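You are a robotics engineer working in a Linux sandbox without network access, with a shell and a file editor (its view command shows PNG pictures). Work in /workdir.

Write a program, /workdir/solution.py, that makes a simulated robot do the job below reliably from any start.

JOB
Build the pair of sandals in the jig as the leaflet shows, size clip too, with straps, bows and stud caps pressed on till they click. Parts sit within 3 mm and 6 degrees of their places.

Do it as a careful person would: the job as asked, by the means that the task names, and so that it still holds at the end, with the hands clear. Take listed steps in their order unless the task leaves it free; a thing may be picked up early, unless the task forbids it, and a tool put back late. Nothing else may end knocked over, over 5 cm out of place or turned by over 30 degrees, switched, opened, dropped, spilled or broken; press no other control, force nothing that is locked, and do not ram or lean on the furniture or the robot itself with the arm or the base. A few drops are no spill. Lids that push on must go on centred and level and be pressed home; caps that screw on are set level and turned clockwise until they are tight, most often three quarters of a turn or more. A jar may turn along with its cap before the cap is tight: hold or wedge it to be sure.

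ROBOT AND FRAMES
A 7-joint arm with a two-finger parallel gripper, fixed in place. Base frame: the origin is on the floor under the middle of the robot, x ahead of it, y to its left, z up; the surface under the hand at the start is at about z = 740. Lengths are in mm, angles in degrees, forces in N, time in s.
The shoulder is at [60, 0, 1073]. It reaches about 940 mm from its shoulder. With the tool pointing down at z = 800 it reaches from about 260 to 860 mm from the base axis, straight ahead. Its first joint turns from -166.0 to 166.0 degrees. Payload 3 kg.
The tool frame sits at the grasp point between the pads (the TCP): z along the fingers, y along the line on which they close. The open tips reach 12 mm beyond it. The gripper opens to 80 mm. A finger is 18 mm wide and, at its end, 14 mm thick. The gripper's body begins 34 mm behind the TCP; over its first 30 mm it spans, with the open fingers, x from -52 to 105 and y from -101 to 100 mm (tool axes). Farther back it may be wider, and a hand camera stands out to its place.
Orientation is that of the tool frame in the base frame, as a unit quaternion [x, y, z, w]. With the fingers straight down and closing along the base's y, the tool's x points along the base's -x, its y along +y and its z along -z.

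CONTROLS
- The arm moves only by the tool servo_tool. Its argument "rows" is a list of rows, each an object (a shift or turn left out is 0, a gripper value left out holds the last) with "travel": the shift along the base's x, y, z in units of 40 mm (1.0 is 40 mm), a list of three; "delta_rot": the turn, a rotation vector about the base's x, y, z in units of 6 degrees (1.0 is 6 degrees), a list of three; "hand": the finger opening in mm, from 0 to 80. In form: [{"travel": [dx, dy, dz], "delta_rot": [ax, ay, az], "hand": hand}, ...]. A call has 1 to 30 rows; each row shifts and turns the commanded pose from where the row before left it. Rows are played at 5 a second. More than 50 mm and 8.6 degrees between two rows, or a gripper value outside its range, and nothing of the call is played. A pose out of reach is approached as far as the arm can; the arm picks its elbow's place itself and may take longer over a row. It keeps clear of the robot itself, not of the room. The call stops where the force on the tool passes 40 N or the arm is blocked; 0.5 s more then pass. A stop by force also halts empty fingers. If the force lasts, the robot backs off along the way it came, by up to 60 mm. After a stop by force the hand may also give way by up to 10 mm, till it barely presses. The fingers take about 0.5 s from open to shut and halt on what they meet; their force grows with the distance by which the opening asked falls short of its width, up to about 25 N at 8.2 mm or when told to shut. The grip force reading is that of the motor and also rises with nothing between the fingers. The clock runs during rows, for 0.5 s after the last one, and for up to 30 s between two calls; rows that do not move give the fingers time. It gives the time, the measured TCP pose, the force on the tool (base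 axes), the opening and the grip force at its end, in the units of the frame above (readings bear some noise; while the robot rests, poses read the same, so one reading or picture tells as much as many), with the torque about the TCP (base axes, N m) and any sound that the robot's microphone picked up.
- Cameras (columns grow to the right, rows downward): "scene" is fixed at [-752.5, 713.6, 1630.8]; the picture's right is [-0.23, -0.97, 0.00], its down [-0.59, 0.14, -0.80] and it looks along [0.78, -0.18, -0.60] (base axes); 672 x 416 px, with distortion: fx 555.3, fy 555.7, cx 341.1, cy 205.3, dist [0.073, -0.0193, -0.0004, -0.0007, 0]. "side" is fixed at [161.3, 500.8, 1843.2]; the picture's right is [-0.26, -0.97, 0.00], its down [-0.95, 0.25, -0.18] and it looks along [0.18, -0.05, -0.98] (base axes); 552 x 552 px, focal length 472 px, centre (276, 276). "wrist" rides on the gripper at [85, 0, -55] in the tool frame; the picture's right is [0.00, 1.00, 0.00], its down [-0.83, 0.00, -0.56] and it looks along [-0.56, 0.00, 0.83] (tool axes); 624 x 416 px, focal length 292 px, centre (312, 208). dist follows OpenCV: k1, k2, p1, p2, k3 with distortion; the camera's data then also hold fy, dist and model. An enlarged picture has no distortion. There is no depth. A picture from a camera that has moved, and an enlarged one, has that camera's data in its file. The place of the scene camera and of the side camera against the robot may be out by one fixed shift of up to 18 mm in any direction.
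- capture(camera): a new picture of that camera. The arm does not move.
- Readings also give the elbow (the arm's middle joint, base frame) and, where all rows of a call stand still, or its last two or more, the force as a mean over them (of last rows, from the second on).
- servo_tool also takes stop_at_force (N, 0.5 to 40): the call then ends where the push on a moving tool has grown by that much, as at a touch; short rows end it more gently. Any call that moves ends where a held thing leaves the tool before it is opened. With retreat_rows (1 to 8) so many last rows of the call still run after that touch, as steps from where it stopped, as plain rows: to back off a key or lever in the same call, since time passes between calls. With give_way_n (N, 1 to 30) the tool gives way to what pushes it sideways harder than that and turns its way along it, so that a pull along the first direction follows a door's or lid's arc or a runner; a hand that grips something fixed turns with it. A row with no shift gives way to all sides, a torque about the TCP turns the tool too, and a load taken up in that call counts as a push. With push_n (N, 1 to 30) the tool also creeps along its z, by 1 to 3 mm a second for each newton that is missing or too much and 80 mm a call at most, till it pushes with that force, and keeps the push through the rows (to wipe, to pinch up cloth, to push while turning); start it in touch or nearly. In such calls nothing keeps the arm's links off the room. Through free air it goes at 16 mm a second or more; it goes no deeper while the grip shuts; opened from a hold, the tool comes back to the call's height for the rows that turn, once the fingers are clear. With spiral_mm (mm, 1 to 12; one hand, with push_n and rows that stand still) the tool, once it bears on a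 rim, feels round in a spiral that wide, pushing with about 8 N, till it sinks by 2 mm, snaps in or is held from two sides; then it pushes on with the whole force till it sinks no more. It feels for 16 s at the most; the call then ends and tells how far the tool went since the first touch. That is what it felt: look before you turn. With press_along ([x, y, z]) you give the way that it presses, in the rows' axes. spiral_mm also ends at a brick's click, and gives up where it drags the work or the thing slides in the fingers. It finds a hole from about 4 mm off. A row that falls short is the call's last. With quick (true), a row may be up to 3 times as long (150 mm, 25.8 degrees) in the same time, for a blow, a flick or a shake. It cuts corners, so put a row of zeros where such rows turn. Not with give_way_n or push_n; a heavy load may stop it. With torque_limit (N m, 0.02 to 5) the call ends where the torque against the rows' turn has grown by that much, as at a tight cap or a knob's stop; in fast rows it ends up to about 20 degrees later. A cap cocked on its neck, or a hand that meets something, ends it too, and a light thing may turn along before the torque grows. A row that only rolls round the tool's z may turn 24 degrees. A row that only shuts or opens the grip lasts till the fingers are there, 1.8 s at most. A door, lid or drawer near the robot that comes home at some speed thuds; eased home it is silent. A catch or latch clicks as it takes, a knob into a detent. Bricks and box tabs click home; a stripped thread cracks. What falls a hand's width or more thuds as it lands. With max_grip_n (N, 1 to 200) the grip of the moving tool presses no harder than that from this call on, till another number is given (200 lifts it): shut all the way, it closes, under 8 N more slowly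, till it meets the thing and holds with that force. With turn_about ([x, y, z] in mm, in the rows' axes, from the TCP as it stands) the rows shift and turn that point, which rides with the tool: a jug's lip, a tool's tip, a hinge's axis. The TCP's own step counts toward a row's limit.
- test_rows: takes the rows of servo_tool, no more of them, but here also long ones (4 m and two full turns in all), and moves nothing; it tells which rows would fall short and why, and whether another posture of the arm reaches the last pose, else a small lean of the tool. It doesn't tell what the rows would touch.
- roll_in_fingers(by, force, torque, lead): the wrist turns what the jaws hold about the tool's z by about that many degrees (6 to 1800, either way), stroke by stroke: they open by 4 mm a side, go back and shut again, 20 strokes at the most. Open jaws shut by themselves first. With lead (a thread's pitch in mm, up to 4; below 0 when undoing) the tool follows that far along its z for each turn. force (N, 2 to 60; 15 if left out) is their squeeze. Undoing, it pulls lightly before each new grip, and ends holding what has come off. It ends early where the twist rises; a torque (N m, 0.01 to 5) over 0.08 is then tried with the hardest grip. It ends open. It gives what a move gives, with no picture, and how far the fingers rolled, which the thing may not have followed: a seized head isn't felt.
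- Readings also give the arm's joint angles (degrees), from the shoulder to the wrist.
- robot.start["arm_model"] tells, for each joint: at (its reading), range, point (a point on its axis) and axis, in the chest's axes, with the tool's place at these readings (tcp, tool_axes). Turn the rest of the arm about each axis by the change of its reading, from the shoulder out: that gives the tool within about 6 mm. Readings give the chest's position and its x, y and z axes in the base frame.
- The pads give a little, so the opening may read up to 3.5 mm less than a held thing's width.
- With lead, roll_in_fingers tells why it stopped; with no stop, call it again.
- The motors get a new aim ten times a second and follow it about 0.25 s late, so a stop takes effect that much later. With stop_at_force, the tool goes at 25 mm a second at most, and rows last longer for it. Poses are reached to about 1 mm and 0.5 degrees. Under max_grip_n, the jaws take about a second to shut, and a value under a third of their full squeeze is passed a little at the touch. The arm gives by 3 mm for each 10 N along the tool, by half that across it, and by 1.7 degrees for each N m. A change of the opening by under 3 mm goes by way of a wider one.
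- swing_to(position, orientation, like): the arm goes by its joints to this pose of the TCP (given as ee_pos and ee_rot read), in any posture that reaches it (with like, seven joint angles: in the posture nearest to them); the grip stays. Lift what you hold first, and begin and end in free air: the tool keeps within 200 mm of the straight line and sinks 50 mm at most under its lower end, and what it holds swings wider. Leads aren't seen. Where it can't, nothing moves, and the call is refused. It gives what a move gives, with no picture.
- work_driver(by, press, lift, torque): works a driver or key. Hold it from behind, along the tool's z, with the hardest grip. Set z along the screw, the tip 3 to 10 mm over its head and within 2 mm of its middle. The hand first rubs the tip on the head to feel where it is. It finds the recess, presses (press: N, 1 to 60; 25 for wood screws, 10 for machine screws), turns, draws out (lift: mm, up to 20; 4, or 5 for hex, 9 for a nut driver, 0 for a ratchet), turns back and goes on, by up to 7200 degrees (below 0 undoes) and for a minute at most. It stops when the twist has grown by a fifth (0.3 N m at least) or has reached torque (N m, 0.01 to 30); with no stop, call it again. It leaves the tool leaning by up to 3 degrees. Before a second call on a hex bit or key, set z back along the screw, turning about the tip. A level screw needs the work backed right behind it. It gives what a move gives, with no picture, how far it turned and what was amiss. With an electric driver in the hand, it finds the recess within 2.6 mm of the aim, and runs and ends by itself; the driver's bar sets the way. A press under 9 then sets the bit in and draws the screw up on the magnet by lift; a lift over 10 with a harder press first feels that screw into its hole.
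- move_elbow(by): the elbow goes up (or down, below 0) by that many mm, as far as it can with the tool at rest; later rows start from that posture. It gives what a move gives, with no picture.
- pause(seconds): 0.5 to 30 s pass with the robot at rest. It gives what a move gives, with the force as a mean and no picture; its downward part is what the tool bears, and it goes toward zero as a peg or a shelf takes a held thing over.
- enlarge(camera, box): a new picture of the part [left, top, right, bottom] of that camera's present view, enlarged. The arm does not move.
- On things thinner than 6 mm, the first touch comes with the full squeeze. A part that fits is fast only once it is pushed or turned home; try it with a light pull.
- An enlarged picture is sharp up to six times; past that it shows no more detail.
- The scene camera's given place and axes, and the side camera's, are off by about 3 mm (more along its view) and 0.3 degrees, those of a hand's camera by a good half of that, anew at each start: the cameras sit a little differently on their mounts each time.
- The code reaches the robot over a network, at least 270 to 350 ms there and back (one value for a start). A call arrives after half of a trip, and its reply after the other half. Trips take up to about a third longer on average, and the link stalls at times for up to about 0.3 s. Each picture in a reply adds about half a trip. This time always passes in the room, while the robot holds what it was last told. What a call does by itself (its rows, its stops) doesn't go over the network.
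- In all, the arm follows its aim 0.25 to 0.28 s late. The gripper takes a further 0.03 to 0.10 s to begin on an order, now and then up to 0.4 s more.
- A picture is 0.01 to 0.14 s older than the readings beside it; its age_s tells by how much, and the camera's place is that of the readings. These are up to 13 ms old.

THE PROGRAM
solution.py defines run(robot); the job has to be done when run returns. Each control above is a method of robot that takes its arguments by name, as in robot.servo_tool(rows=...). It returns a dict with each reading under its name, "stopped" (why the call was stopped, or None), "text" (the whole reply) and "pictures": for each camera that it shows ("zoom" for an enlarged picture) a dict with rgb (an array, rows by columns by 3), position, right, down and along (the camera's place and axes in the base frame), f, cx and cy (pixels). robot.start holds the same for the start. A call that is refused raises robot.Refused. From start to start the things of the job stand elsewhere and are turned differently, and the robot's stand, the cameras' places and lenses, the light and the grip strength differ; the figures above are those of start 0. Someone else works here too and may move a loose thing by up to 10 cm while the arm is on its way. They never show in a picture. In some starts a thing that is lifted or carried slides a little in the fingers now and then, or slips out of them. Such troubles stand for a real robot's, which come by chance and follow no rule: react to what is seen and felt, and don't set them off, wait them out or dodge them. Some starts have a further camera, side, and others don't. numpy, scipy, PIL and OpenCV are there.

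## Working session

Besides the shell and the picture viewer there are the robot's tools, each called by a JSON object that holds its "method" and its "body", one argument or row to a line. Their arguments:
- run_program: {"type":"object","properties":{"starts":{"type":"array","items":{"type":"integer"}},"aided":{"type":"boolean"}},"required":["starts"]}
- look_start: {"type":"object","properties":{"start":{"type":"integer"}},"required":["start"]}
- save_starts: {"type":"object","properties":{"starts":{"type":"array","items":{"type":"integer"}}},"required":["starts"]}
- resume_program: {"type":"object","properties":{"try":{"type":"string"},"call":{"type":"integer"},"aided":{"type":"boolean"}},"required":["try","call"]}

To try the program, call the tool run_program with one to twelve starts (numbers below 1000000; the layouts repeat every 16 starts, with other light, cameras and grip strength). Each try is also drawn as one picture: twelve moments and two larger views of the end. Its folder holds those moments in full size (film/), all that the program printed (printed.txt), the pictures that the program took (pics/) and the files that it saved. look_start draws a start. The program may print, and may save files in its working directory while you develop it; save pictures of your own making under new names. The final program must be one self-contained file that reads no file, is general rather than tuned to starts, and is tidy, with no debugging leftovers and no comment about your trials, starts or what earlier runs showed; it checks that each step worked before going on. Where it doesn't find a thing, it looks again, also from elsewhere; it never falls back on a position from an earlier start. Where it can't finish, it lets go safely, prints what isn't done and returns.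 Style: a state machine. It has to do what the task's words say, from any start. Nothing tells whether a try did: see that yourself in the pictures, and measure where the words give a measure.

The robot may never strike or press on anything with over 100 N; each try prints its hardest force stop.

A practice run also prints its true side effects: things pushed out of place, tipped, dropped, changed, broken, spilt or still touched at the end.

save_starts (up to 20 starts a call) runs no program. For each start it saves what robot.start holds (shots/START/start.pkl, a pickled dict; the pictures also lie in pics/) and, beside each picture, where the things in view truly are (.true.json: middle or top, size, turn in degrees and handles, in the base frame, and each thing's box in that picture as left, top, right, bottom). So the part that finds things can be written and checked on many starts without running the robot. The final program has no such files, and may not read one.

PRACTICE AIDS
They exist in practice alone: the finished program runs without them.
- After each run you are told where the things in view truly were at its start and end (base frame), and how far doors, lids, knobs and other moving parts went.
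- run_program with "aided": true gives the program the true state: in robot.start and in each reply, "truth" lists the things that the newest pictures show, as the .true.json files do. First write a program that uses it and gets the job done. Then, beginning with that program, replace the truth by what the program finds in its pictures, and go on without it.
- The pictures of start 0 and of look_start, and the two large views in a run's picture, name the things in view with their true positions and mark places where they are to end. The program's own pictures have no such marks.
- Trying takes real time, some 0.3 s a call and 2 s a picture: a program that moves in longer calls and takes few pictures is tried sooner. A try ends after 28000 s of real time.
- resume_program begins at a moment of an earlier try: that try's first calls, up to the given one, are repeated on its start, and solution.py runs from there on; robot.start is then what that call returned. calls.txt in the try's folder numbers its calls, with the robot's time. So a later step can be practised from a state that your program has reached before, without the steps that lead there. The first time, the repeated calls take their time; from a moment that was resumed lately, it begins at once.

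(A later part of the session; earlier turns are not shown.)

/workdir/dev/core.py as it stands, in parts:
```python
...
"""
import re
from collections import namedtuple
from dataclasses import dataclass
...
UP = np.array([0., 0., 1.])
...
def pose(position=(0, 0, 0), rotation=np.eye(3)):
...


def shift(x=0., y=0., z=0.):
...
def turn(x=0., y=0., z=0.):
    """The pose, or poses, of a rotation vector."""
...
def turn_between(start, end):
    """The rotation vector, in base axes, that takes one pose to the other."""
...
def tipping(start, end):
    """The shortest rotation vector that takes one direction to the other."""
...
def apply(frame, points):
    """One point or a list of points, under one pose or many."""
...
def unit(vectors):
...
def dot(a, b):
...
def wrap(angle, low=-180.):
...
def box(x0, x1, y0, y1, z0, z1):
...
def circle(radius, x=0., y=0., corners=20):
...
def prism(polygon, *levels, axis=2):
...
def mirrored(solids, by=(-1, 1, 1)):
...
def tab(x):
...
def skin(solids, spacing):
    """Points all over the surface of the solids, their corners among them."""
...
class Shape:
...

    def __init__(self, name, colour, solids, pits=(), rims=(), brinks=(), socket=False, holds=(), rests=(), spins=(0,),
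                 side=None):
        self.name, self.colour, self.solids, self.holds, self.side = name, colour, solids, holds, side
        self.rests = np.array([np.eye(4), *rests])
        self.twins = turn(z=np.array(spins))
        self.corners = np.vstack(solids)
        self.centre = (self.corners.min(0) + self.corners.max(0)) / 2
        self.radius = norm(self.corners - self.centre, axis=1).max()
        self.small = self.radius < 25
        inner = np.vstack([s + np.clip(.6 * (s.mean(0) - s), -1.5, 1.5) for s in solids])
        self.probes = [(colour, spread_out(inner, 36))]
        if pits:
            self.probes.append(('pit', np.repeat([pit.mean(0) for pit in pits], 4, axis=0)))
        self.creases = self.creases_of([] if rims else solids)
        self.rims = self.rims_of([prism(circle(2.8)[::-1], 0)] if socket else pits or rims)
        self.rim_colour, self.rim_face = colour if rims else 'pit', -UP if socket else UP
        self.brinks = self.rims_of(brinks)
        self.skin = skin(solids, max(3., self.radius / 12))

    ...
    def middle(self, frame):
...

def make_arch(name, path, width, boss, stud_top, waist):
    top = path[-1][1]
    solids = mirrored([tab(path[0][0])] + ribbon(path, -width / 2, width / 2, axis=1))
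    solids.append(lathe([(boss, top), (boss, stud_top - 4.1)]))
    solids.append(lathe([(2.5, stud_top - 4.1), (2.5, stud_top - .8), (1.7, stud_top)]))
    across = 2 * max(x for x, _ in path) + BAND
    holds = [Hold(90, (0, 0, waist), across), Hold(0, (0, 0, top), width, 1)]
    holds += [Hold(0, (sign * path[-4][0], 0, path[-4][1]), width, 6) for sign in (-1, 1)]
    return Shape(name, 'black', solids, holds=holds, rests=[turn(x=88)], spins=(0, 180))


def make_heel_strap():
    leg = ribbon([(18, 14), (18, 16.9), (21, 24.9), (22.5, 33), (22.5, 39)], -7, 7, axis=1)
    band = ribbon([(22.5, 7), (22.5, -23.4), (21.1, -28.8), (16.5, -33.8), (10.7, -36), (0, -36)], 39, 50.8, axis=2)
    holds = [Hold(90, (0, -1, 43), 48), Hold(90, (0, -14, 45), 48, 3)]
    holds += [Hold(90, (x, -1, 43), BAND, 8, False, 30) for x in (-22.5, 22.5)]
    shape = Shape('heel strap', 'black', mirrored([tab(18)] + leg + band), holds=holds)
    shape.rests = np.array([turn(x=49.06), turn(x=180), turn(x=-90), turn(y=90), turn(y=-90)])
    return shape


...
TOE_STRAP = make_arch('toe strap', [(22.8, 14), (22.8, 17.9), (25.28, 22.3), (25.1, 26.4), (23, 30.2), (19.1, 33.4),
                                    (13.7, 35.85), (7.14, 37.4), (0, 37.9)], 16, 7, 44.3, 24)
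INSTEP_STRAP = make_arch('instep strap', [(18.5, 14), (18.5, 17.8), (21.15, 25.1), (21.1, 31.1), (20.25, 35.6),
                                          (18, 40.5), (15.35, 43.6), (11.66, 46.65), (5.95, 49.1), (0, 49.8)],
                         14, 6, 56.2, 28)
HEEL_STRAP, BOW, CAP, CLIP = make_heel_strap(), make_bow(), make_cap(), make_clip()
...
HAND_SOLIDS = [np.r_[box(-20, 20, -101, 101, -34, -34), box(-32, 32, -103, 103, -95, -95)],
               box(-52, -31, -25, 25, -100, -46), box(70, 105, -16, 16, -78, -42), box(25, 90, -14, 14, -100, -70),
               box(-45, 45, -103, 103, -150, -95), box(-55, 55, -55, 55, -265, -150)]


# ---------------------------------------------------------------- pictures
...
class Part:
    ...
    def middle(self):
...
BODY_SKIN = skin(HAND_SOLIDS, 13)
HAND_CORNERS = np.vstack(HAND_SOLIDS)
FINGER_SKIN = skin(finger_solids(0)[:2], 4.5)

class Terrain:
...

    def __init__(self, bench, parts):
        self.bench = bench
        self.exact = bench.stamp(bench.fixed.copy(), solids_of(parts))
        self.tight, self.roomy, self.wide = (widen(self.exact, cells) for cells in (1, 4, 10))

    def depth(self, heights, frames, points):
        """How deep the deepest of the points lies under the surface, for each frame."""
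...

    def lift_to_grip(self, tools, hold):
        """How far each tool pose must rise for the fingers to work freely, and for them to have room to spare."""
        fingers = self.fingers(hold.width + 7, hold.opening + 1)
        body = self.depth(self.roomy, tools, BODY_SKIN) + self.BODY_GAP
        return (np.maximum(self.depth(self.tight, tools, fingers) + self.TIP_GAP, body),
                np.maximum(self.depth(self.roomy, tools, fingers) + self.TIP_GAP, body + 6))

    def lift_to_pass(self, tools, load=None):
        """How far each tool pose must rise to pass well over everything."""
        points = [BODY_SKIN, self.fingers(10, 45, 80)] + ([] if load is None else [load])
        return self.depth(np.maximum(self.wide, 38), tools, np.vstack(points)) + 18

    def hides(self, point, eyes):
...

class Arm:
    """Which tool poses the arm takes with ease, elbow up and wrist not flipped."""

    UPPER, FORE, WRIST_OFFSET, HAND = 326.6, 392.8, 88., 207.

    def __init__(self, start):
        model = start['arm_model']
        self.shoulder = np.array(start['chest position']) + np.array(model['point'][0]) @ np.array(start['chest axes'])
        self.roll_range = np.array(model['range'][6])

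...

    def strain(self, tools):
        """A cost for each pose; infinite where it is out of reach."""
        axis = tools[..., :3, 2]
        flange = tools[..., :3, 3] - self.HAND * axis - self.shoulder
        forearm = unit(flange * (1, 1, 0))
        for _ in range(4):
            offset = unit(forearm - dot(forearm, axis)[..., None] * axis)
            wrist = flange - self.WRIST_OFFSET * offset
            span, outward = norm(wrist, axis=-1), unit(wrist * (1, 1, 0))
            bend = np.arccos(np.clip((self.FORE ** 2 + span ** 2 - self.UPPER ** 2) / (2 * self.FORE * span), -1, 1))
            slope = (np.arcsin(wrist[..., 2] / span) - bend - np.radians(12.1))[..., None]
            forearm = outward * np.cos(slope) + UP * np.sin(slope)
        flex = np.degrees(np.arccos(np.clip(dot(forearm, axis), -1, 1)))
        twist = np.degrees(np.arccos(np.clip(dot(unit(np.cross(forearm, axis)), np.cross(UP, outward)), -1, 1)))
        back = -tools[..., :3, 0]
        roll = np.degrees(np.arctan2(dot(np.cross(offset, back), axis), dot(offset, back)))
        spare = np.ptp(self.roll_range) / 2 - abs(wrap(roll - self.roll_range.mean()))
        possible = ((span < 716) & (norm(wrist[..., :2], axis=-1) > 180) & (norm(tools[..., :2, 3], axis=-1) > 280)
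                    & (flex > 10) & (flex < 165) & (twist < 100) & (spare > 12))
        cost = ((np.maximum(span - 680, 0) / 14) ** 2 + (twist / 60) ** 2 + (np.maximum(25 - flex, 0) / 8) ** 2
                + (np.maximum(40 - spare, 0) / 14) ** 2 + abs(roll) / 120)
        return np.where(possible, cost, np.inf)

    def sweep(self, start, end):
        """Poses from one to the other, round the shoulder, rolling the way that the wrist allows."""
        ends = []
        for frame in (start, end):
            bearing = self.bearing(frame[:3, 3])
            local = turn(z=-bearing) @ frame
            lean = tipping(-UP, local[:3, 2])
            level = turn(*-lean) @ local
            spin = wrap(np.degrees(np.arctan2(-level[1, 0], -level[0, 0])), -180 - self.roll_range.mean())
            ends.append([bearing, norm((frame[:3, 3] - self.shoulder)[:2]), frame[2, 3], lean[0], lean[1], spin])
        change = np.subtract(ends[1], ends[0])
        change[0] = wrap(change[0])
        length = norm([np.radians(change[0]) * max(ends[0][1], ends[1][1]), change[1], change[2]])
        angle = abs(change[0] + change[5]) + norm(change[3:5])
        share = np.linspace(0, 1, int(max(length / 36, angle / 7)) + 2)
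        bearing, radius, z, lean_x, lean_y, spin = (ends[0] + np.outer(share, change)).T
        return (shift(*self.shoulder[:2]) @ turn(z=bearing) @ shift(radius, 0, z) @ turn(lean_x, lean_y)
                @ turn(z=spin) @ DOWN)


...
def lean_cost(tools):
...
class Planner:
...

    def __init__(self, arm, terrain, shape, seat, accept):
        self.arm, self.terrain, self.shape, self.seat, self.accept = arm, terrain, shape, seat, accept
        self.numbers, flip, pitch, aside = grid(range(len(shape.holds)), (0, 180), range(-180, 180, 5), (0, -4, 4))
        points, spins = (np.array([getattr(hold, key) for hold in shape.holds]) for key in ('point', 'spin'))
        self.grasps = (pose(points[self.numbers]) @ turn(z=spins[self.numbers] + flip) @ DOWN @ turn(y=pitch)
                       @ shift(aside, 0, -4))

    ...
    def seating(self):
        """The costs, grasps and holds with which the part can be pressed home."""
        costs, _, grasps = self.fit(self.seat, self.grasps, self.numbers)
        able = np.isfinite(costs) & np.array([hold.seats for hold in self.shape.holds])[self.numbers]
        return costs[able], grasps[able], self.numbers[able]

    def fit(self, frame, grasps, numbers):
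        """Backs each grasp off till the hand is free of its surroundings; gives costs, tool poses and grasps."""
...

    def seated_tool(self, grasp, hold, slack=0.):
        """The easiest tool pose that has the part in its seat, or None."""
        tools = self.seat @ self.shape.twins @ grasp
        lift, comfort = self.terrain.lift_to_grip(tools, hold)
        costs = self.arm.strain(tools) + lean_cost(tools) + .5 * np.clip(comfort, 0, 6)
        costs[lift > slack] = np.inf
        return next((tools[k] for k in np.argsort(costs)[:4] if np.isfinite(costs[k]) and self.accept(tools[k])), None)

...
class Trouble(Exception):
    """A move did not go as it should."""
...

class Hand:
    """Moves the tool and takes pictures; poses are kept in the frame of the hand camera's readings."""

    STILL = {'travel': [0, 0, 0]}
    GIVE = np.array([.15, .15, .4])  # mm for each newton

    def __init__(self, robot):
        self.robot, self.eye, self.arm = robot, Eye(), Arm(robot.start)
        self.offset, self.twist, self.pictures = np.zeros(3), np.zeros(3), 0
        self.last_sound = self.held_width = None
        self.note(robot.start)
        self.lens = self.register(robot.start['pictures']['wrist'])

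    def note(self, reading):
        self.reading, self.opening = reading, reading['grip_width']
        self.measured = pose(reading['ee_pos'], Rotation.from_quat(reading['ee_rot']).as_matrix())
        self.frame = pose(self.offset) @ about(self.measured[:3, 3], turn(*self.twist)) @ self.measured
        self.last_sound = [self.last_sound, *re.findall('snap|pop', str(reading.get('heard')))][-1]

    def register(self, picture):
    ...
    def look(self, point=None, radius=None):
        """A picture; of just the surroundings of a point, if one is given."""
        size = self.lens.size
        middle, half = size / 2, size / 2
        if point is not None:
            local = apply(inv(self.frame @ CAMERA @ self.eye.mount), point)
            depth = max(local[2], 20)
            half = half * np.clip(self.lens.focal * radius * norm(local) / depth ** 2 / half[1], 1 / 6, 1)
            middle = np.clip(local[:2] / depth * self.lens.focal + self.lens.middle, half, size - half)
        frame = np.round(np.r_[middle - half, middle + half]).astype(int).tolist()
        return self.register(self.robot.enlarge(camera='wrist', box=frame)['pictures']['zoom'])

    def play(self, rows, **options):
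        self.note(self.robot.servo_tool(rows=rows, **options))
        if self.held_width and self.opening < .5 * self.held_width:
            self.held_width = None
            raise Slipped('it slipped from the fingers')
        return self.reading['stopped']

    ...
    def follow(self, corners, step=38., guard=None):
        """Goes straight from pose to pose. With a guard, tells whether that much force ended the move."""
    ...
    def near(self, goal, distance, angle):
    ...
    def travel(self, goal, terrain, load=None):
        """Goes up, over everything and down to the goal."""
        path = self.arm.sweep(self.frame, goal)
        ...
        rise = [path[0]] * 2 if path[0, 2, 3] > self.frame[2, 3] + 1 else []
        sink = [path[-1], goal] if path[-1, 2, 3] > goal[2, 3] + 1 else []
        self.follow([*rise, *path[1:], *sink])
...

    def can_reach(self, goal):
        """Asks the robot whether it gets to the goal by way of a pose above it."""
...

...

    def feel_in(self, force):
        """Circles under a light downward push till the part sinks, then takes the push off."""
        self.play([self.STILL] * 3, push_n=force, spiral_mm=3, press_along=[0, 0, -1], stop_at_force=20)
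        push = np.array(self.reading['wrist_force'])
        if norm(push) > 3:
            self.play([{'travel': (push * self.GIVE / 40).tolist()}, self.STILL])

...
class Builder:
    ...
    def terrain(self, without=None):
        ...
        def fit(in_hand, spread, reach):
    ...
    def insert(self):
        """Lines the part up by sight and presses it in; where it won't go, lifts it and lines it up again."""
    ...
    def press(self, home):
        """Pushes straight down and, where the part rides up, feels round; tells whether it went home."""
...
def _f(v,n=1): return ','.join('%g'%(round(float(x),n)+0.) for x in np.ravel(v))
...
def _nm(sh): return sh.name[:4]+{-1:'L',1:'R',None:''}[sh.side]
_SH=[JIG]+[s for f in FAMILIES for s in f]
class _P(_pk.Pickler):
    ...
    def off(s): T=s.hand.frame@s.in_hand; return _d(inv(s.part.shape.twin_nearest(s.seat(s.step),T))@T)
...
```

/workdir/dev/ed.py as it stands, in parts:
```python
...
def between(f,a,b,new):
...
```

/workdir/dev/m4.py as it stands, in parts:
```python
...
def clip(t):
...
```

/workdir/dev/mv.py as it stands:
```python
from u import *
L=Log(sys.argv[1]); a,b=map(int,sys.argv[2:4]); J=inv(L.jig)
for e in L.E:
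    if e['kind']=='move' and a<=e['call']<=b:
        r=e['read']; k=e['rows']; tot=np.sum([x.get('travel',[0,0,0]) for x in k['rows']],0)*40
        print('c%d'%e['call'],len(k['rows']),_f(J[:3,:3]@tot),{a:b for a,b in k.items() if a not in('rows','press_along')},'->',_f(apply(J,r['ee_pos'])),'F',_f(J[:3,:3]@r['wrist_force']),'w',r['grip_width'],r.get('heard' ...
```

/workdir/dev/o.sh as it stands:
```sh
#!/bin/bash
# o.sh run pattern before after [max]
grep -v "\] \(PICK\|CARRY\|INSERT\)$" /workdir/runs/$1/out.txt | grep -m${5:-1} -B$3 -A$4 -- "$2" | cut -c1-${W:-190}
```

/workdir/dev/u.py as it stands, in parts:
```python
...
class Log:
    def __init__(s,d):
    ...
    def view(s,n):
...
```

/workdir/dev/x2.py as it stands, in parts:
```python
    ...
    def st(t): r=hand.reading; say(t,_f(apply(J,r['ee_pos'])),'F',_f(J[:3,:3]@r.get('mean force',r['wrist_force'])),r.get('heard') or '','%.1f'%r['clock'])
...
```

```bash
cd /workdir/dev && cat > t_slide.py <<'E'
from u import *
# real slides according to truth
for run in sys.argv[1:]:
    L=Log(run); print('==',run); prev=None; line=''; big=0
    for e in L.E:
        if e['kind']=='state': st=e
        if e['kind']!='inhand': continue
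        sh=_SH[e['shape']]; raw=L.raw[e['view']]; v=L.view(e['view'])
        if not raw['truth']: continue
        c=sh.middle(v.tool@e['after'])-st['offset']; t=min(raw['truth'],key=lambda t:norm(t['centre']-c)+1000*(sh.name not in t['name']))
        tc=apply(inv(v.tool),t['centre']+st['offset'])
        first=prev is None or not np.allclose(prev,e['before']); prev=e['after']
        if first:
            if big: print(line)
            t0=sh.middle(e['before']); line=_nm(sh); big=0; n=0; tc0=tc
        n+=1
        if n>2 or norm(tc-t0)>30: continue
        dt=t['tilt']-norm(tipping(UP,(v.tool@e['after'])[:3,2]))
        big|=norm(tc-tc0)>1.6 or norm(tc-t0)>2.2 or abs(dt)>2.5 or norm(sh.middle(e['after'])-t0)>1.5
        line+=f" | v{e['view']} T {_f(tc-t0)} F {_f(sh.middle(e['after'])-t0)} p{turn_between(e['before'],e['after'])[1]:.0f} dt{dt:.0f}"
    if big: print(line)
E
python3 t_slide.py 017_start16 017_start17 017_start18 017_start19 017_start20 017_start21 017_start23 017_start30 015_start0 015_start14 015_start15 015_start6; grep -l "slipped" ../runs/01[4-7]*/out.txt
```

```text
== 017_start16
heel | v127 T -1.5,-0.9,-1 F -0.8,-0.1,-1 p-0 dt2 | v128 T -1.2,-0.8,-1.2 F -0.6,-0.3,-1.7 p-0 dt2
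== 017_start17
heel | v24 T -0.2,-1.2,-0.6 F 0.1,-0.4,-1.4 p0 dt0 | v25 T -0.7,-0.7,-1.5 F 0,-0.4,-1.5 p0 dt-0
outsL | v30 T 0.1,-0.4,0 F 1.6,-0.1,0.4 p-1 dt0 | v31 T -0.5,-0.6,0.2 F 0,-0.1,0 p0 dt0
size | v164 T -1.3,-0.1,0 F -0.2,-0.2,-0.2 p-0 dt1 | v165 T -0.6,0.3,0.3 F -3.7,-0.1,1.9 p0 dt-0
size | v170 T -0.1,0.2,1.1 F -0.4,-0.1,0.3 p-17 dt-17 | v171 T -0.7,0.3,1.1 F -0.5,-0.1,0.4 p0 dt17
== 017_start18
== 017_start19
toe  | v105 T 0,0.4,0.7 F -0.3,0.1,0.1 p3 dt-3 | v106 T 0.2,0.1,-0.2 F 0,0,0 p-3 dt-0
== 017_start20
heel | v118 T -2.2,0.4,-1.1 F -2.5,0,-0.5 p-3 dt0 | v119 T -1.6,0,-0.7 F -2.5,0,-0.5 p0 dt-0
== 017_start21
heel | v132 T 0.8,-0.9,0.7 F 1.3,-0.4,0.9 p-0 dt0 | v133 T 1.6,-0.4,0.7 F 1.3,-0.5,0.9 p-0 dt-0
size | v178 T 0.1,0.3,-0.4 F -3.7,-0.3,2 p-0 dt-0 | v179 T -0.4,0.2,-0.5 F -3.5,-0.3,2.1 p0 dt-1
== 017_start23
midsR | v55 T -2.2,-0.1,-0.3 F -1.6,0.7,-0.3 p0 dt0 | v56 T -2.1,0,0.1 F -1.5,0.8,-0.3 p0 dt-0
bow | v142 T -0.4,0.3,-2.2 F -1.2,0.5,-1.5 p0 dt-0 | v143 T -0.2,0,-1.6 F -1.2,0.5,-1.4 p0 dt0
size | v174 T -0.2,0,0.2 F -3.6,0.4,2 p0 dt-0 | v175 T -0.4,0.2,-0.4 F -3.5,0.5,2 p-0 dt-0
size | v180 T 1.2,-0.1,-1 F 0,-0.2,0 p-0 dt-90 | v181 T 0.6,0,-0.1 F 4.6,-0.2,-0.4 p-0 dt35
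size | v203 T 1.3,0.5,0.5 F 0.6,0.5,1 p0 dt89 | v204 T 1.8,0.1,0.3 F 0.6,0.4,1.1 p0 dt90
size | v218 T 0,0.3,-0.1 F 0.1,0.4,0.3 p-0 dt90 | v219 T -0.1,0.2,0.7 F 0.1,0.5,0.3 p0 dt90
== 017_start30
inst | v103 T -0.2,-0.2,0 F -2.1,-0.2,0.7 p0 dt-0 | v104 T -0.2,0,-0.2 F -1.4,-0.1,0.5 p0 dt-0
inst | v111 T 0.4,0.2,-0.9 F 0.4,0,-1.5 p0 dt-0 | v112 T 0.4,-0.4,-1.4 F -0.3,0,-1.2 p0 dt-0
== 015_start0
== 015_start14
outsR | v38 T -0.7,-0.3,-1.2 F 1.4,-0.4,0.2 p-1 dt-0 | v39 T -0.7,0.2,-1.3 F 1.5,-0.5,0.2 p0 dt1
heel | v122 T 0.6,-0.4,-1 F 0.3,-0.3,-0.1 p-0 dt0 | v123 T 0.2,-0.6,-0.5 F 0.6,-0.4,1.7 p4 dt-3
== 015_start15
midsR | v56 T -0.5,0.5,0.6 F -0.3,0.4,-0.4 p0 dt1 | v57 T -0.1,0.9,28.8 F -0.3,0.4,-0.4 p0 dt-0
footL | v112 T -0.2,-0.3,-0.8 F 0,-0.1,-1.7 p-0 dt0 | v113 T -0.1,-0.3,-0.8 F 0,-0.1,-1.7 p-0 dt0
toe  | v154 T 0.8,0.3,-0.1 F -0.5,0.2,-0.2 p6 dt-4 | v155 T 0.3,-0.2,0.5 F 0.5,0.4,-2.1 p-11 dt-6
== 015_start6
bow | v135 T 0.6,-0.2,0 F 0,-0.1,-0.2 p-0 dt-1 | v136 T 0.9,0.3,-0.5 F 1,-0.1,-0.5 p6 dt-6
bow | v151 T -1.5,0.1,0.3 F -1.9,-0.1,0.5 p1 dt-1 | v152 T -2.2,0.2,0.7 F -1.7,-0.1,0.5 p-0 dt-0
stud | v159 T 2.1,0.3,-1.6 F -0.3,-0.1,0.8 p5 dt-175 | v160 T 1.5,0,-2 F -0.6,-0.1,1.6 p5 dt-56
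stud | v177 T -2.5,-0.5,0 F -0.4,-0.1,-0.3 p8 dt8 | v178 T -2.3,0,0 F -0.3,-0.1,-0.3 p0 dt170
stud | v188 T 0.2,0.4,2.6 F -1.1,-0.1,1.1 p-7 dt173 | v189 T -0.1,0.1,3.1 F -1,-0.1,1 p-0 dt173
stud | v199 T 0.6,0.4,-0.2 F -3.5,-0.1,2.8 p17 dt17 | v200 T 0.5,-0.2,-0.3 F -3.5,-0.1,2.8 p0 dt17
stud | v205 T 0.6,-0.3,0.2 F -0.7,0,0.2 p-7 dt-7 | v206 T -0.1,0.4,0.4 F -1,0,0.2 p-5 dt-13
../runs/015_start15/out.txt
../runs/017_start23/out.txt
```

```bash
cd /workdir && ls runs/017_start21 | head -20; cat runs/017_start21/printed.txt | head; grep -il "slid\|slip" runs/017_start*/*.txt; head -c 1500 runs/017_start21/calls.txt
```

```text
calls.txt
film
film.png
log.pkl
out.txt
pics
printed.txt
solution.py
Both sandals are built.
runs/017_start23/out.txt
1 1.7 s servo_tool
2 3.7 s servo_tool
3 4.0 s enlarge
4 7.5 s servo_tool
5 7.8 s enlarge
6 12.0 s servo_tool
7 12.3 s enlarge
8 15.5 s servo_tool
9 15.8 s enlarge
10 20.6 s servo_tool
11 20.9 s enlarge
12 24.1 s servo_tool
13 24.4 s enlarge
14 30.2 s servo_tool
15 30.5 s enlarge
16 33.3 s servo_tool
17 33.6 s enlarge
18 37.6 s servo_tool
19 38.0 s enlarge
20 44.9 s servo_tool
21 45.2 s enlarge
22 47.8 s servo_tool
23 48.1 s enlarge
24 50.9 s servo_tool
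25 51.1 s enlarge
26 53.8 s servo_tool
27 54.1 s enlarge
28 56.3 s servo_tool
29 56.6 s enlarge
30 58.4 s servo_tool
31 58.7 s enlarge
32 60.9 s servo_tool
33 61.2 s enlarge
34 63.6 s servo_tool
35 63.9 s enlarge
36 66.3 s servo_tool
37 66.6 s enlarge
38 69.2 s servo_tool
39 69.5 s enlarge
40 86.3 s servo_tool
41 86.6 s enlarge
42 89.3 s servo_tool
43 89.7 s enlarge
44 94.1 s servo_tool
45 94.4 s enlarge
46 95.1 s test_rows
47 95.5 s test_rows
48 96.9 s servo_tool
49 99.7 s servo_tool
50 101.0 s servo_tool
51 101.3 s enlarge
52 103.9 s servo_tool
53 105.7 s servo_tool
54 107.4 s servo_tool
55 109.6 s servo_tool
56 109.9 s enlarge
57 110.6 s test_rows
58 114.0 s servo_tool
59 114.3 s enlarge
60 115.9 s servo_tool
61 118.1 s servo_tool
62 121.8 s servo_tool
63 123.0 s servo_tool
64 124.7 s servo_tool
65 126.9 s servo_tool
66 128.3 s servo_tool
67 128.7 s enlarge
68 131.5 s servo_tool
69 131.8 s enlarge
70 134.4 s servo_tool
71 134.8 s enlarge
72 137.2 s servo_tool
73 137.5 s enlarge
74 141.9 s servo_tool
75 142.2 s enlarge
76 142
```

```bash
cd /workdir && dev/o.sh 017_start21 "c62 spiral" 4 4; cd dev; python3 mv.py 017_start21 59 66; cd ..; grep -h -A1 "spiral" runs/017_start{17,18,20,21}/out.txt | cut -c1-150 | head -70
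```

```text
  outsL(186,-85,32) outsR(-155,-68,32) midsR(276,-85,26) midsL(-245,-72,26) footR(-335,-76,22) footL(367,-85,23) heel(91,149,8)t49 heel(-392,178,7)t49 toe (-54,169,22) toe (309,215,22) inst(
[c39 v20] LOCATE left outsole | outsole try 1 84s
  -> outsL 186.4,-82,20.3/-0.1,0,-0.1  outsL:0.87 outsR:0.57 
  grip cost 5 spin 90 pad 0,10 lean 0 strain 0  1s
    c62 spiral [-2.6, -1.4, -1.8] the force on the tool passed its limit F -0.4,1.4,0.8 w 49.2
  press True  aim 0.4,0.5,7.5/-0.1,0,-0.2 end 0.4,-1.4,0.4/0,-0.1,-0.2
[c64 v26] VERIFY
  seen outsL 0.82 0.5,-1,0.3/-0.2,-0.4,-0.3
[c69 v28] LOCATE right outsole | outsole try 0 125s
c60 2 0.7,0.7,-8 {} -> -49.3,-16.4,34.5 F 0.4,-0.1,-1.1 w 49.2   M -0.01,0.01,0.02 t 115.9
c61 13 0,0,-12 {'stop_at_force': 6} -> -48.2,-15.6,29.4 F -0.2,-0.9,0.1 w 49.2  STOP M 0,-0.03,0 t 118.1
c62 3 0,0,0 {'push_n': 8, 'spiral_mm': 3, 'stop_at_force': 20} -> -49.4,-18.4,27.4 F -1.3,0.7,0.8 w 49.2  STOP M -0.04,-0.01,-0.05 t 121.8
c63 2 0,0,0 {} -> -49.2,-18.4,27.4 F -0.9,-0.2,1.3 w 60.4   M -0.01,-0.06,0 t 123.0
c64 4 0,0,30 {} -> -48.6,-18.6,57.2 F 0,0.1,0.3 w 60.2   M 0.01,0,0 t 124.7
c65 7 -46.8,-35.2,128 {} -> -96.6,-54.7,185.8 F -0.2,-0.5,0.6 w 60.2   M -0.03,0,-0.01 t 126.9
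c66 2 0,0,0 {} -> -96.5,-54.6,185.7 F 0,0.4,1.1 w 80.2   M -0.01,-0.02,-0.03 t 128.3
    c181 spiral [0.2, 0.1, 0.0] F 0,-3.2,8.2 w 49.2
  press True  aim 0.3,-0.4,21/0.2,-0.1,0.2 end 0.6,-0.2,0.1/-0.4,-0.5,-1.7
--
    c213 spiral [-0.9, -2.0, -3.7] it sank and bears again, or is held fr F 1.1,1.2,0.8 w 49.0
  press True  aim 0,0,8.8/0.1,-0.1,0.2 end 1.2,-1.7,0/0.2,0.4,0.3
--
    c616 spiral [-1.3, -0.2, -0.2] F 2.3,-1.2,9.3 w 10.5
  press True  aim 0.3,-0.4,15.1/0,-0.4,-0.3 end 1.3,0.9,1.6/-0.4,-0.1,-0.1
--
    c183 spiral [-0.4, 1.1, 0.0] F -0.6,-0.3,0 w 49.4
  press True  aim -0.2,0.1,20.4/0,0.1,-0.2 end -0.2,0.6,-0.2/-0.4,-0.1,-2
--
    c243 spiral [-0.2, -0.1, -3.8] F -0.7,0.3,1.8 w 48.4
  press True  aim 0.1,0.6,9/-0.1,-0.1,0.2 end -0.1,0.4,-0.4/-0.1,-0.1,0.2
--
    c671 spiral [0.8, -0.4, -9.8] 43 N it sank and bears again, or is held fr F 0,0.1,0.9 w 10.5
  press True  aim -0.2,-0.4,13.8/-0.1,0,-0.3 end 0.5,-1.1,0/0,0,-0.2
--
    c125 spiral [-0.6, -1.7, -15.7] it sank and bears again, or is held fr F -0.4,-0.7,-0.8 w 49.8
  press True  aim 0.5,0,20/-0.1,0,0.4 end 0.8,-1.5,0.1/-0.1,-0.1,0.3
--
    c185 spiral [-3.0, -2.4, -5.1] it sank and bears again, or is held fr F 0.1,0,-0.7 w 49.0
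  press True  aim -0.7,-0.3,8.9/-0.1,0.1,0.2 end -0.3,-4,-0.7/0.1,-0.6,0.4
--
    c62 spiral [-2.6, -1.4, -1.8] the force on the tool passed its limit F -0.4,1.4,0.8 w 49.2
  press True  aim 0.4,0.5,7.5/-0.1,0,-0.2 end 0.4,-1.4,0.4/0,-0.1,-0.2
--
    c124 spiral [-1.2, 1.4, -0.1] it sank and bears again, or is held fr F 0.1,-0.6,0.7 w 49.1
  press True  aim 0.2,0.3,20.6/0,0,-0.2 end -0.8,1,-0.2/0.2,0,-0.7
--
    c225 spiral [-1.0, -2.9, -4.0] it sank and bears again, or is held fr F -0.4,2.1,0.4 w 49.1
  press True  aim -0.1,0.9,8.4/-0.2,0.2,-0.3 end 0.9,-2.2,0/-0.5,0.2,0.3
--
    c256 spiral [-0.7, 0.2, -4.3] it sank and bears again, or is held fr F 0.2,0.8,0.2 w 48.9
  press True  aim 1.7,0.1,8.7/0.3,0.1,-0.5 end 1.6,-0.3,0.7/1.5,0,-1.5
```

```bash
cd /workdir && cp -r src src_017 && dev/o.sh 017_start20 "c185 spiral" 3 4; cd dev; python3 mv.py 017_start20 183 188; cd ..; for r in 16 17 18 19 20 21 23 30; do echo $r $(grep -h "seen outs\|seen mids" runs/017_start$r/out.txt | head -5 | sed 's/  seen //'); done; for r in 17 18 20 21; do echo $r $(grep -h "seen foot" runs/017_start$r/out.txt | tail -2 | sed 's/  seen //;s/|.*//'); done
```

```text
[c161 v52] LOCATE left footbed | footbed try 0 190s
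  -> footL 339.7,-78.8,19.1/1,0,0.1  footL:0.82 footR:0.72 
  grip cost 6 spin 90 pad 4,10 lean 0 strain 0  0s
    c185 spiral [-3.0, -2.4, -5.1] it sank and bears again, or is held fr F 0.1,0,-0.7 w 49.0
  press True  aim -0.7,-0.3,8.9/-0.1,0.1,0.2 end -0.3,-4,-0.7/0.1,-0.6,0.4
[c187 v58] VERIFY
  seen footL 0.85 1.3,-1.1,-0.1/0.1,-0.1,-0.1
[c192 v60] LOCATE right footbed | footbed try 0 237s
c183 2 -1.4,-1.4,0 {} -> -48.7,-13.3,54 F -0.1,-0.1,-0.2 w 49.7   M -0.01,0.02,-0.02 t 311.2
c184 14 0,0,-13 {'stop_at_force': 6} -> -47.9,-13.1,49.3 F -0.1,0.1,-0.2 w 49.0  STOP M -0.01,-0.04,0.03 t 313.6
c185 3 0,0,0 {'push_n': 8, 'spiral_mm': 3, 'stop_at_force': 20} -> -48.4,-17,44.3 F 0.1,0.1,-0.7 w 49.0  STOP M 0.09,-0.02,0.01 t 323.1
c186 2 0,0,0 {} -> -48.4,-17,44.2 F 0.1,0.2,-1 w 60.1   M 0.01,-0.01,0.03 t 324.6
c187 4 0.1,0,30 {} -> -48.1,-16.6,74.2 F -1.4,-0.1,0.6 w 60.1   M -0.01,-0.03,0.01 t 326.2
c188 5 -62,-26.8,99.1 {} -> -110,-43.8,174.6 F -0.7,-0.1,0 w 60.1   M 0,-0.01,0.01 t 328.1
16 outsL 0.86 1.1,0.1,0.1/-0.1,-0.5,0.1 outsR 0.83 -0.9,1.2,1.1/0.7,0.3,0.2 midsL 0.86 1.2,0.2,0/0.1,0,-0.3 midsR 0.78 -1.2,0.7,0.9/0.7,0.7,-0.1
17 outsL 0.80 0.1,-0.4,0/-0.1,0.2,-0.2 outsR 0.83 -0.2,-0.9,-0.5/0,0.1,0.1 midsL 0.88 0.1,0,-0.4/0,0,-0.1 midsR 0.86 0.7,-1.2,-0.4/0,0,-0.9
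18 outsL 0.83 -0.7,1,0.1/-0.1,-0.2,-0.7 outsR 0.81 -0.5,1.3,1.5/0.7,0,0.6 outsR 0.83 0.3,0.3,-0.3/0,-0.2,0.2 midsL 0.88 -0.3,1.4,-0.2/0,0,-0.5 midsR 0.86 0.5,0.9,0.1/0,0,-1
19 outsL 0.85 0.5,-1.3,-0.1/0,-0.4,-0.4 outsR 0.85 -0.3,0.9,0.3/0,-0.2,0.5 midsL 0.87 0.6,-0.3,0.1/0,-0.1,-0.3 midsR 0.87 1.4,1.1,0.1/0,0,0.2
20 outsL 0.85 -0.2,0.6,-0.7/0,-0.3,0.1 outsR 0.82 0.4,0.8,-0.1/0,0.2,0.1 midsL 0.81 1.1,0,-1/0.1,-0.1,0.1 midsR 0.82 0.6,0.4,0.6/0,0,0
21 outsL 0.82 0.5,-1,0.3/-0.2,-0.4,-0.3 outsR 0.83 -0.8,-0.8,0.1/-0.1,-0.1,0.2 midsL 0.87 -0.2,0.3,-0.5/0,0,-0.6 midsR 0.86 -0.6,-1.2,-0.2/0,0,0.2
23 outsL 0.76 -0.7,2.2,-1.1/0.3,-0.1,0.3 outsL 0.69 1,1.2,0.5/-0.1,0,0.3 outsR 0.65 0.8,-0.3,0.9/0,0.2,0.2 midsL 0.71 -0.7,2.1,-1.3/0.1,-0.1,0 midsR 0.68 0,-1.6,0.9/-0.1,0,-0.2
30 outsL 0.78 0.1,0.6,-0.2/-0.1,-0.1,0 outsR 0.79 0.2,0.1,0.1/-0.1,-0.2,0.4 midsL 0.73 -1.1,-1.9,0.7/-0.1,0,0.5 midsR 0.82 -0.5,-0.9,0.2/0,-0.1,0.4
17 footL 0.74 0.2,-1,-0.3/0,0,-0.1 footR 0.75 1.1,-0.8,-0.1/-0.1,0.2,-0.5
18 footL 0.80 0.4,-1.3,0.1/0.1,0,-0.8 footR 0.78 0.1,0.6,0.4/0.2,-0.2,-0.9
20 footL 0.73 1.3,0.8,-0.1/-0.1,-0.1,0.2 footR 0.81 1.2,0.8,-1/0,0.2,0.1
21 footL 0.72 0.7,-1.6,0.2/0.1,-0.1,-0.2 footR 0.75 1.2,-1.1,0.3/0,0,-0.8
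```

```bash
cd /workdir && cat > /tmp/e1.py <<'E'
import sys; sys.path.insert(0,'dev'); from ed import *
# ---- shapes
sub('a','''    def __init__(self, name, colour, solids, pits=(), rims=(), brinks=(), socket=False, holds=(), rests=(), spins=(0,),
                 side=None):
        self.name, self.colour, self.solids, self.holds, self.side = name, colour, solids, holds, side
''','''    def __init__(self, name, colour, solids, pits=(), rims=(), brinks=(), socket=False, holds=(), rests=(), spins=(0,),
                 side=None, shoulders=0.):
        self.name, self.colour, self.solids, self.holds, self.side = name, colour, solids, holds, side
        self.shoulders = shoulders  # how far apart the fingertips are to press on it from above
''')
sub('a','def make_arch(name, path, width, boss, stud_top, waist):','def make_arch(name, path, width, boss, stud_top, waist, shoulders):')
sub('a',"rests=[turn(x=88)], spins=(0, 180))","rests=[turn(x=88)], spins=(0, 180), shoulders=shoulders)")
sub('a',"mirrored([tab(18)] + leg + band), holds=holds)","mirrored([tab(18)] + leg + band), holds=holds, shoulders=34)")
sub('a',"16, 7, 44.3, 24)","16, 7, 44.3, 24, 37)")
sub('a',"14, 6, 56.2, 28)","14, 6, 56.2, 28, 22)")
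sub('a','''               box(-45, 45, -103, 103, -150, -95), box(-55, 55, -55, 55, -265, -150)]
''','''               box(-45, 45, -103, 103, -150, -95), box(-55, 55, -55, 55, -265, -150)]
FOREARM_SOLIDS = [prism(circle(58), -130, 130, axis=1), prism(circle(65), -260, 0, axis=0)]  # x runs to the wrist
''')
# ---- plan
sub('c','''HAND_CORNERS = np.vstack(HAND_SOLIDS)
''','''FOREARM_SKIN = skin(FOREARM_SOLIDS, 20)
HAND_CORNERS = np.vstack(HAND_SOLIDS)
''')
sub('c','''    def __init__(self, bench, parts):
        self.bench = bench
''','''    def __init__(self, bench, arm, parts):
        self.bench, self.arm = bench, arm
''')
sub('c','''    def lift_to_grip(self, tools, hold):''','''    def forearm_depth(self, tools):
        return self.depth(self.wide, self.arm.posture(tools).wrist, FOREARM_SKIN)

    def lift_to_grip(self, tools, hold):''')
sub('c','''        body = self.depth(self.roomy, tools, BODY_SKIN) + self.BODY_GAP
''','''        body = np.maximum(self.depth(self.roomy, tools, BODY_SKIN), self.forearm_depth(tools)) + self.BODY_GAP
''')
sub('c','''        return self.depth(np.maximum(self.wide, 38), tools, np.vstack(points)) + 18
''','''        depth = self.depth(np.maximum(self.wide, 38), tools, np.vstack(points))
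        return np.maximum(depth, self.forearm_depth(tools)) + 18
''')
sub('c','''class Arm:
''','''Posture = namedtuple('Posture', 'wrist span flex twist roll')


class Arm:
''')
between('c','''    def strain(self, tools):''','''        axis = tools[..., :3, 2]''','''    def posture(self, tools):
        """For each pose: the frame of the forearm's end, its distance from the shoulder and the wrist's angles."""
''')
between('c','''        flex = np.degrees(''','''        cost = ((np.maximum(span''','''        hinge, back = unit(np.cross(forearm, axis)), -tools[..., :3, 0]
        flex = np.degrees(np.arccos(np.clip(dot(forearm, axis), -1, 1)))
        twist = np.degrees(np.arccos(np.clip(dot(hinge, np.cross(UP, outward)), -1, 1)))
        roll = np.degrees(np.arctan2(dot(np.cross(offset, back), axis), dot(offset, back)))
        frame = pose(wrist + self.shoulder, np.stack([forearm, hinge, np.cross(forearm, hinge)], -1))
        return Posture(frame, span, flex, twist, wrap(roll, self.roll_range.mean() - 180))

    def strain(self, tools):
        """A cost for each pose; infinite where it is out of reach."""
        wrist, span, flex, twist, roll = self.posture(tools)
        spare = np.ptp(self.roll_range) / 2 - abs(roll - self.roll_range.mean())
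        possible = ((span < 716) & (norm(wrist[..., :2, 3] - self.shoulder[:2], axis=-1) > 180)
                    & (norm(tools[..., :2, 3], axis=-1) > 280) & (flex > 10) & (flex < 165) & (twist < 100) & (spare > 12))
''')
sub('c',"-level[0, 0])), -180 - self.roll_range.mean())","-level[0, 0])), -180 - self.posture(frame).roll)")
sub('c','''        self.arm, self.terrain, self.shape, self.seat, self.accept = arm, terrain, shape, seat, accept
''','''        self.arm, self.terrain, self.shape, self.seat, self.accept = terrain.arm, terrain, shape, seat, accept
        self.overtravel = shift(z=0 if shape.side else -2)
''')
sub('c',"def __init__(self, arm, terrain, shape, seat, accept):","def __init__(self, terrain, shape, seat, accept):")
sub('c',"self.fit(self.seat, self.grasps, self.numbers)","self.fit(self.overtravel @ self.seat, self.grasps, self.numbers)")
between('c','''    def seated_tool(''','''        return next((tools[k]''','''    def pressing_costs(self, tools, hold, slack):
        """The costs of tool poses that have the part in its seat; infinite where the hand lacks room to press."""
        lift, comfort = self.terrain.lift_to_grip(self.overtravel @ tools, hold)
        return np.where(lift > slack, np.inf, self.arm.strain(tools) + lean_cost(tools) + .5 * np.clip(comfort, 0, 6))

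    def seated_tool(self, grasp, hold, slack):
        """The easiest tool pose that has the part in its seat, or None."""
        tools = self.seat @ self.shape.twins @ grasp
        costs = self.pressing_costs(tools, hold, slack)
''')
# ---- hand
sub('d','''        self.last_sound = self.held_width = None
''','''        self.held_width, self.snaps, self.pops = None, 0, 0
''')
sub('d','''        self.last_sound = [self.last_sound, *re.findall('snap|pop', str(reading.get('heard')))][-1]
''','''
    def listen(self, reply):
        """Counts the parts that are heard to click home and to come loose."""
        self.snaps += str(reply.get('heard')).count('snap')
        self.pops += str(reply.get('heard')).count('pop')
        return reply
''')
sub('d',"return self.register(self.robot.enlarge(camera='wrist', box=frame)['pictures']['zoom'])","return self.register(self.listen(self.robot.enlarge(camera='wrist', box=frame))['pictures']['zoom'])")
sub('d',"self.note(self.robot.servo_tool(rows=rows, **options))","self.note(self.listen(self.robot.servo_tool(rows=rows, **options)))")
between('d','''        sink = [path[-1], goal]''','''    def can_reach''','''        self.follow([*rise, *path[1:]])
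        if not self.near(path[-1], 12, 6):
            raise Trouble('the arm fell short')
        if path[-1, 2, 3] > goal[2, 3] + 1 and self.follow([goal], 5, guard=6):
            raise Blocked('something is in the way')

    def close_in(self, goal):
        """Creeps to a pose close by, and tells whether it got there before meeting anything."""
        for _ in range(3):
            if self.follow([goal], 1, guard=5) or self.near(goal, 1.3, 1):
                break
        return self.near(goal, 2.2, 1.5)

''')
sub('d','''class Hand:''','''class Blocked(Trouble):
    """The hand, or what it holds, came down on something."""


class Hand:''')
between('d','''    def feel_in(self, force):''','''        push = np.array(''','''    def push(self, force, circling=False):
        """Pushes down evenly, if need be circling till the part sinks, then takes the push off."""
        options = {'spiral_mm': 3, 'stop_at_force': 20} if circling else {}
        self.play([self.STILL] * (3 if circling else 6), push_n=force, press_along=[0, 0, -1], **options)
''')
sub('d','''        push = np.array(self.reading['wrist_force'])
        if norm(push) > 3:
            self.play([{'travel': (push * self.GIVE / 40).tolist()}, self.STILL])''','''        felt = np.array(self.reading['wrist_force'])
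        if norm(felt) > 3:
            self.play([{'travel': (felt * self.GIVE / 40).tolist()}, self.STILL])''')
sub('a','import re\n','')
E
python3 /tmp/e1.py && grep -n "Slipped" src/*.py; cd dev && python3 - <<'E'
from u import *
L=Log('017_start21')
import collections
c=collections.Counter()
for e in L.E:
    if e['kind']=='move' and e['read'].get('heard'): c[e['read']['heard']]+=1
print(c)
for r in ('017_start16','017_start19','017_start23','017_start30','017_start18'):
    L=Log(r); print(r,[(e['call'],e['read']['heard']) for e in L.E if e['kind']=='move' and e['read'].get('heard')])
E
```

```text
src/d_hand.py:8:class Slipped(Trouble):
src/d_hand.py:65:            raise Slipped('it slipped from the fingers')
Counter({'snap': 10})
017_start16 [(288, 'snap'), (324, 'snap'), (354, 'pop'), (355, 'snap'), (388, 'snap'), (420, 'snap'), (481, 'snap'), (513, 'snap'), (544, 'snap'), (575, 'snap'), (606, 'snap, pop'), (632, 'pop, pop'), (2253, 'thud'), (2254, 'thud, thud')]
017_start19 [(363, 'snap'), (395, 'snap'), (425, 'snap'), (456, 'snap'), (489, 'snap'), (546, 'snap'), (578, 'snap'), (608, 'snap'), (640, 'snap, pop'), (663, 'pop, pop'), (665, 'snap'), (669, 'pop')]
017_start23 [(294, 'snap'), (325, 'snap'), (356, 'snap'), (386, 'snap'), (417, 'snap'), (488, 'snap'), (519, 'snap'), (551, 'snap'), (584, 'snap'), (614, 'snap'), (827, 'thud')]
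017_start30 [(291, 'snap'), (321, 'snap'), (355, 'snap'), (387, 'snap'), (418, 'snap'), (449, 'snap'), (493, 'snap'), (549, 'snap, pop'), (579, 'pop')]
017_start18 [(287, 'snap'), (318, 'snap'), (349, 'snap'), (386, 'snap'), (415, 'snap'), (473, 'snap'), (504, 'snap'), (536, 'snap'), (571, 'snap'), (602, 'snap'), (622, 'pop')]
```

```bash
cd /workdir/dev && python3 mv.py 017_start16 351 358; cd ..; dev/o.sh 017_start16 "c354" 4 5; cd dev; python3 mv.py 017_start16 440 447; python3 - <<'E'
from u import *
L=Log('017_start16')
for e in L.E:
    if e['kind']=='move' and e['call'] in (354,355): print({k:v for k,v in e['read'].items() if k not in('joint angles','chest axes','chest position')})
E
```

```text
c352 2 -1.4,2.8,-8 {} -> -49.4,1.3,71.4 F 0.8,0.5,-0.2 w 45.1   M -0.02,0.01,-0.01 t 618.7
c353 2 0,-1.4,0 {} -> -49.9,-0.3,71.9 F -0.1,0.5,0.7 w 45.1   M -0.01,0,0.01 t 620.0
c354 24 0,0,-23 {'stop_at_force': 6} -> -49.8,0.2,60.4 F 1.4,-1.7,-0.2 w 45.1 pop STOP M -0.02,-0.05,0 t 623.7
c355 3 0,0,0 {'push_n': 8, 'spiral_mm': 3, 'stop_at_force': 20} -> -49.9,0.5,53.5 F 0.6,-0.1,0.8 w 45.1 snap STOP M 0.01,0.01,-0.03 t 625.9
c356 2 0,0,0 {} -> -49.9,0.5,53.4 F -0.1,-0.2,0.2 w 56.1   M -0.02,0.01,-0.01 t 627.4
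c357 4 0,0,30 {} -> -49.6,0.8,83.6 F -0.6,0.5,-0.2 w 56.1   M 0.01,-0.01,0 t 629.0
c358 7 -48.9,-57.2,90 {} -> -98.6,-58.3,173.7 F 0,0.4,0.9 w 56.1   M 0.01,0.02,0.01 t 631.3
  seen footR 0.81 -1.1,0.9,1.3/0.4,0.6,0.1 | toe  0.45 0.3,0.5,0.8/-0.2,-0.2,-3.7
[c331 v99] LOCATE left instep strap | instep strap try 0 412s
  -> inst -256.6,70.3,5.6/-0.4,-0.2,0  toe :0.19 inst:0.53 heel:0.12 
  grip cost 1 spin 90 pad 0,4 lean 0 strain 0  1s
    c354 {'heard': 'pop'} F -0.2,-2.2,-0.2 w 45.1
    c355 spiral [0.2, 0.0, -0.8] it sank and bears again, or is held fr F 0.3,-0.5,0.8 w 45.1
  press True snap aim -0.3,-0.1,18.6/0.1,0.2,0 end -0.1,0.5,0.2/-0.2,-0.1,0
[c357 v105] VERIFY
  seen footL 0.82 -1,1,-0.5/0,0.1,-0.2 | inst 0.64 -0.1,-0.2,0.2/-0.6,0.3,-0.5
[c362 v107] LOCATE right instep strap | instep strap try 0 453s
c440 2 0.7,-0.7,-2 {} -> 342.7,213.3,63.3 F 0,0.3,0 w 27.9   M 0.01,0.01,0.04 t 768.7
c442 8 -0.7,0.7,-26 {'stop_at_force': 6} -> 342.1,213.2,36.4 F -0.2,-0.2,-0.4 w 27.9   M -0.02,0.01,0.01 t 771.6
c443 3 0,0,-2 {'stop_at_force': 5} -> 341.6,213.1,35.5 F 0.4,0.4,-0.3 w 27.9   M 0,-0.03,0.01 t 773.1
c444 3 0,0,0 {} -> 341.8,213.2,37.2 F 0.9,-0.5,1.4 w 2.7  STOP M 0.01,0.01,0.07 t 774.3
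c445 7 0,0,16 {'stop_at_force': 14} -> 342,213.8,53.2 F -0.2,0.6,-0.2 w 2.7   M -0.04,0.04,0.02 t 776.5
{'stopped': "stopped in row 15: the force on the tool changed by as much as was asked; the commanded pose now lies on the row's line, as far along as the tool got", 'clock': 623.7, 'ee_pos': [261.5, 500.4, 800.4], 'ee_rot': [-0.377, 0.926, 0.0, 0.005], 'wrist_force': [-0.2, -2.2, -0.2], 'ft_torque': [-0.05, -0.02, 0.0], 'grip_width': 45.1, 'grasp_force': 21.2, 'elbow': [228.3, 158.0, 1300.7], "joints allow a turn about the tool's z of": [130.0, -270.0], 'heard': 'pop', 'stopped in row 15': "the force on the tool changed by as much as was asked; the commanded pose now lies on the row's line, as far along as the tool got"}
{'stopped': 'stopped in row 3: it sank and bears again, or is held from two sides; the commanded pose is now the measured one', 'clock': 625.9, 'ee_pos': [261.7, 500.7, 793.5], 'ee_rot': [-0.377, 0.926, -0.001, 0.003], 'wrist_force': [0.3, -0.5, 0.8], 'mean force': [-0.02, -1.75, 4.87], 'ft_torque': [0.01, 0.0, -0.03], 'grip_width': 45.1, 'grasp_force': 21.1, 'elbow': [231.9, 159.3, 1302.2], "joints allow a turn about the tool's z of": [130.0, -270.0], 'the tool went since the first touch': [0.2, 0.0, -0.8], 'heard': 'snap', 'stopped in row 3': 'it sank and bears again, or is held from two sides; the commanded pose is now the measured one'}
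```

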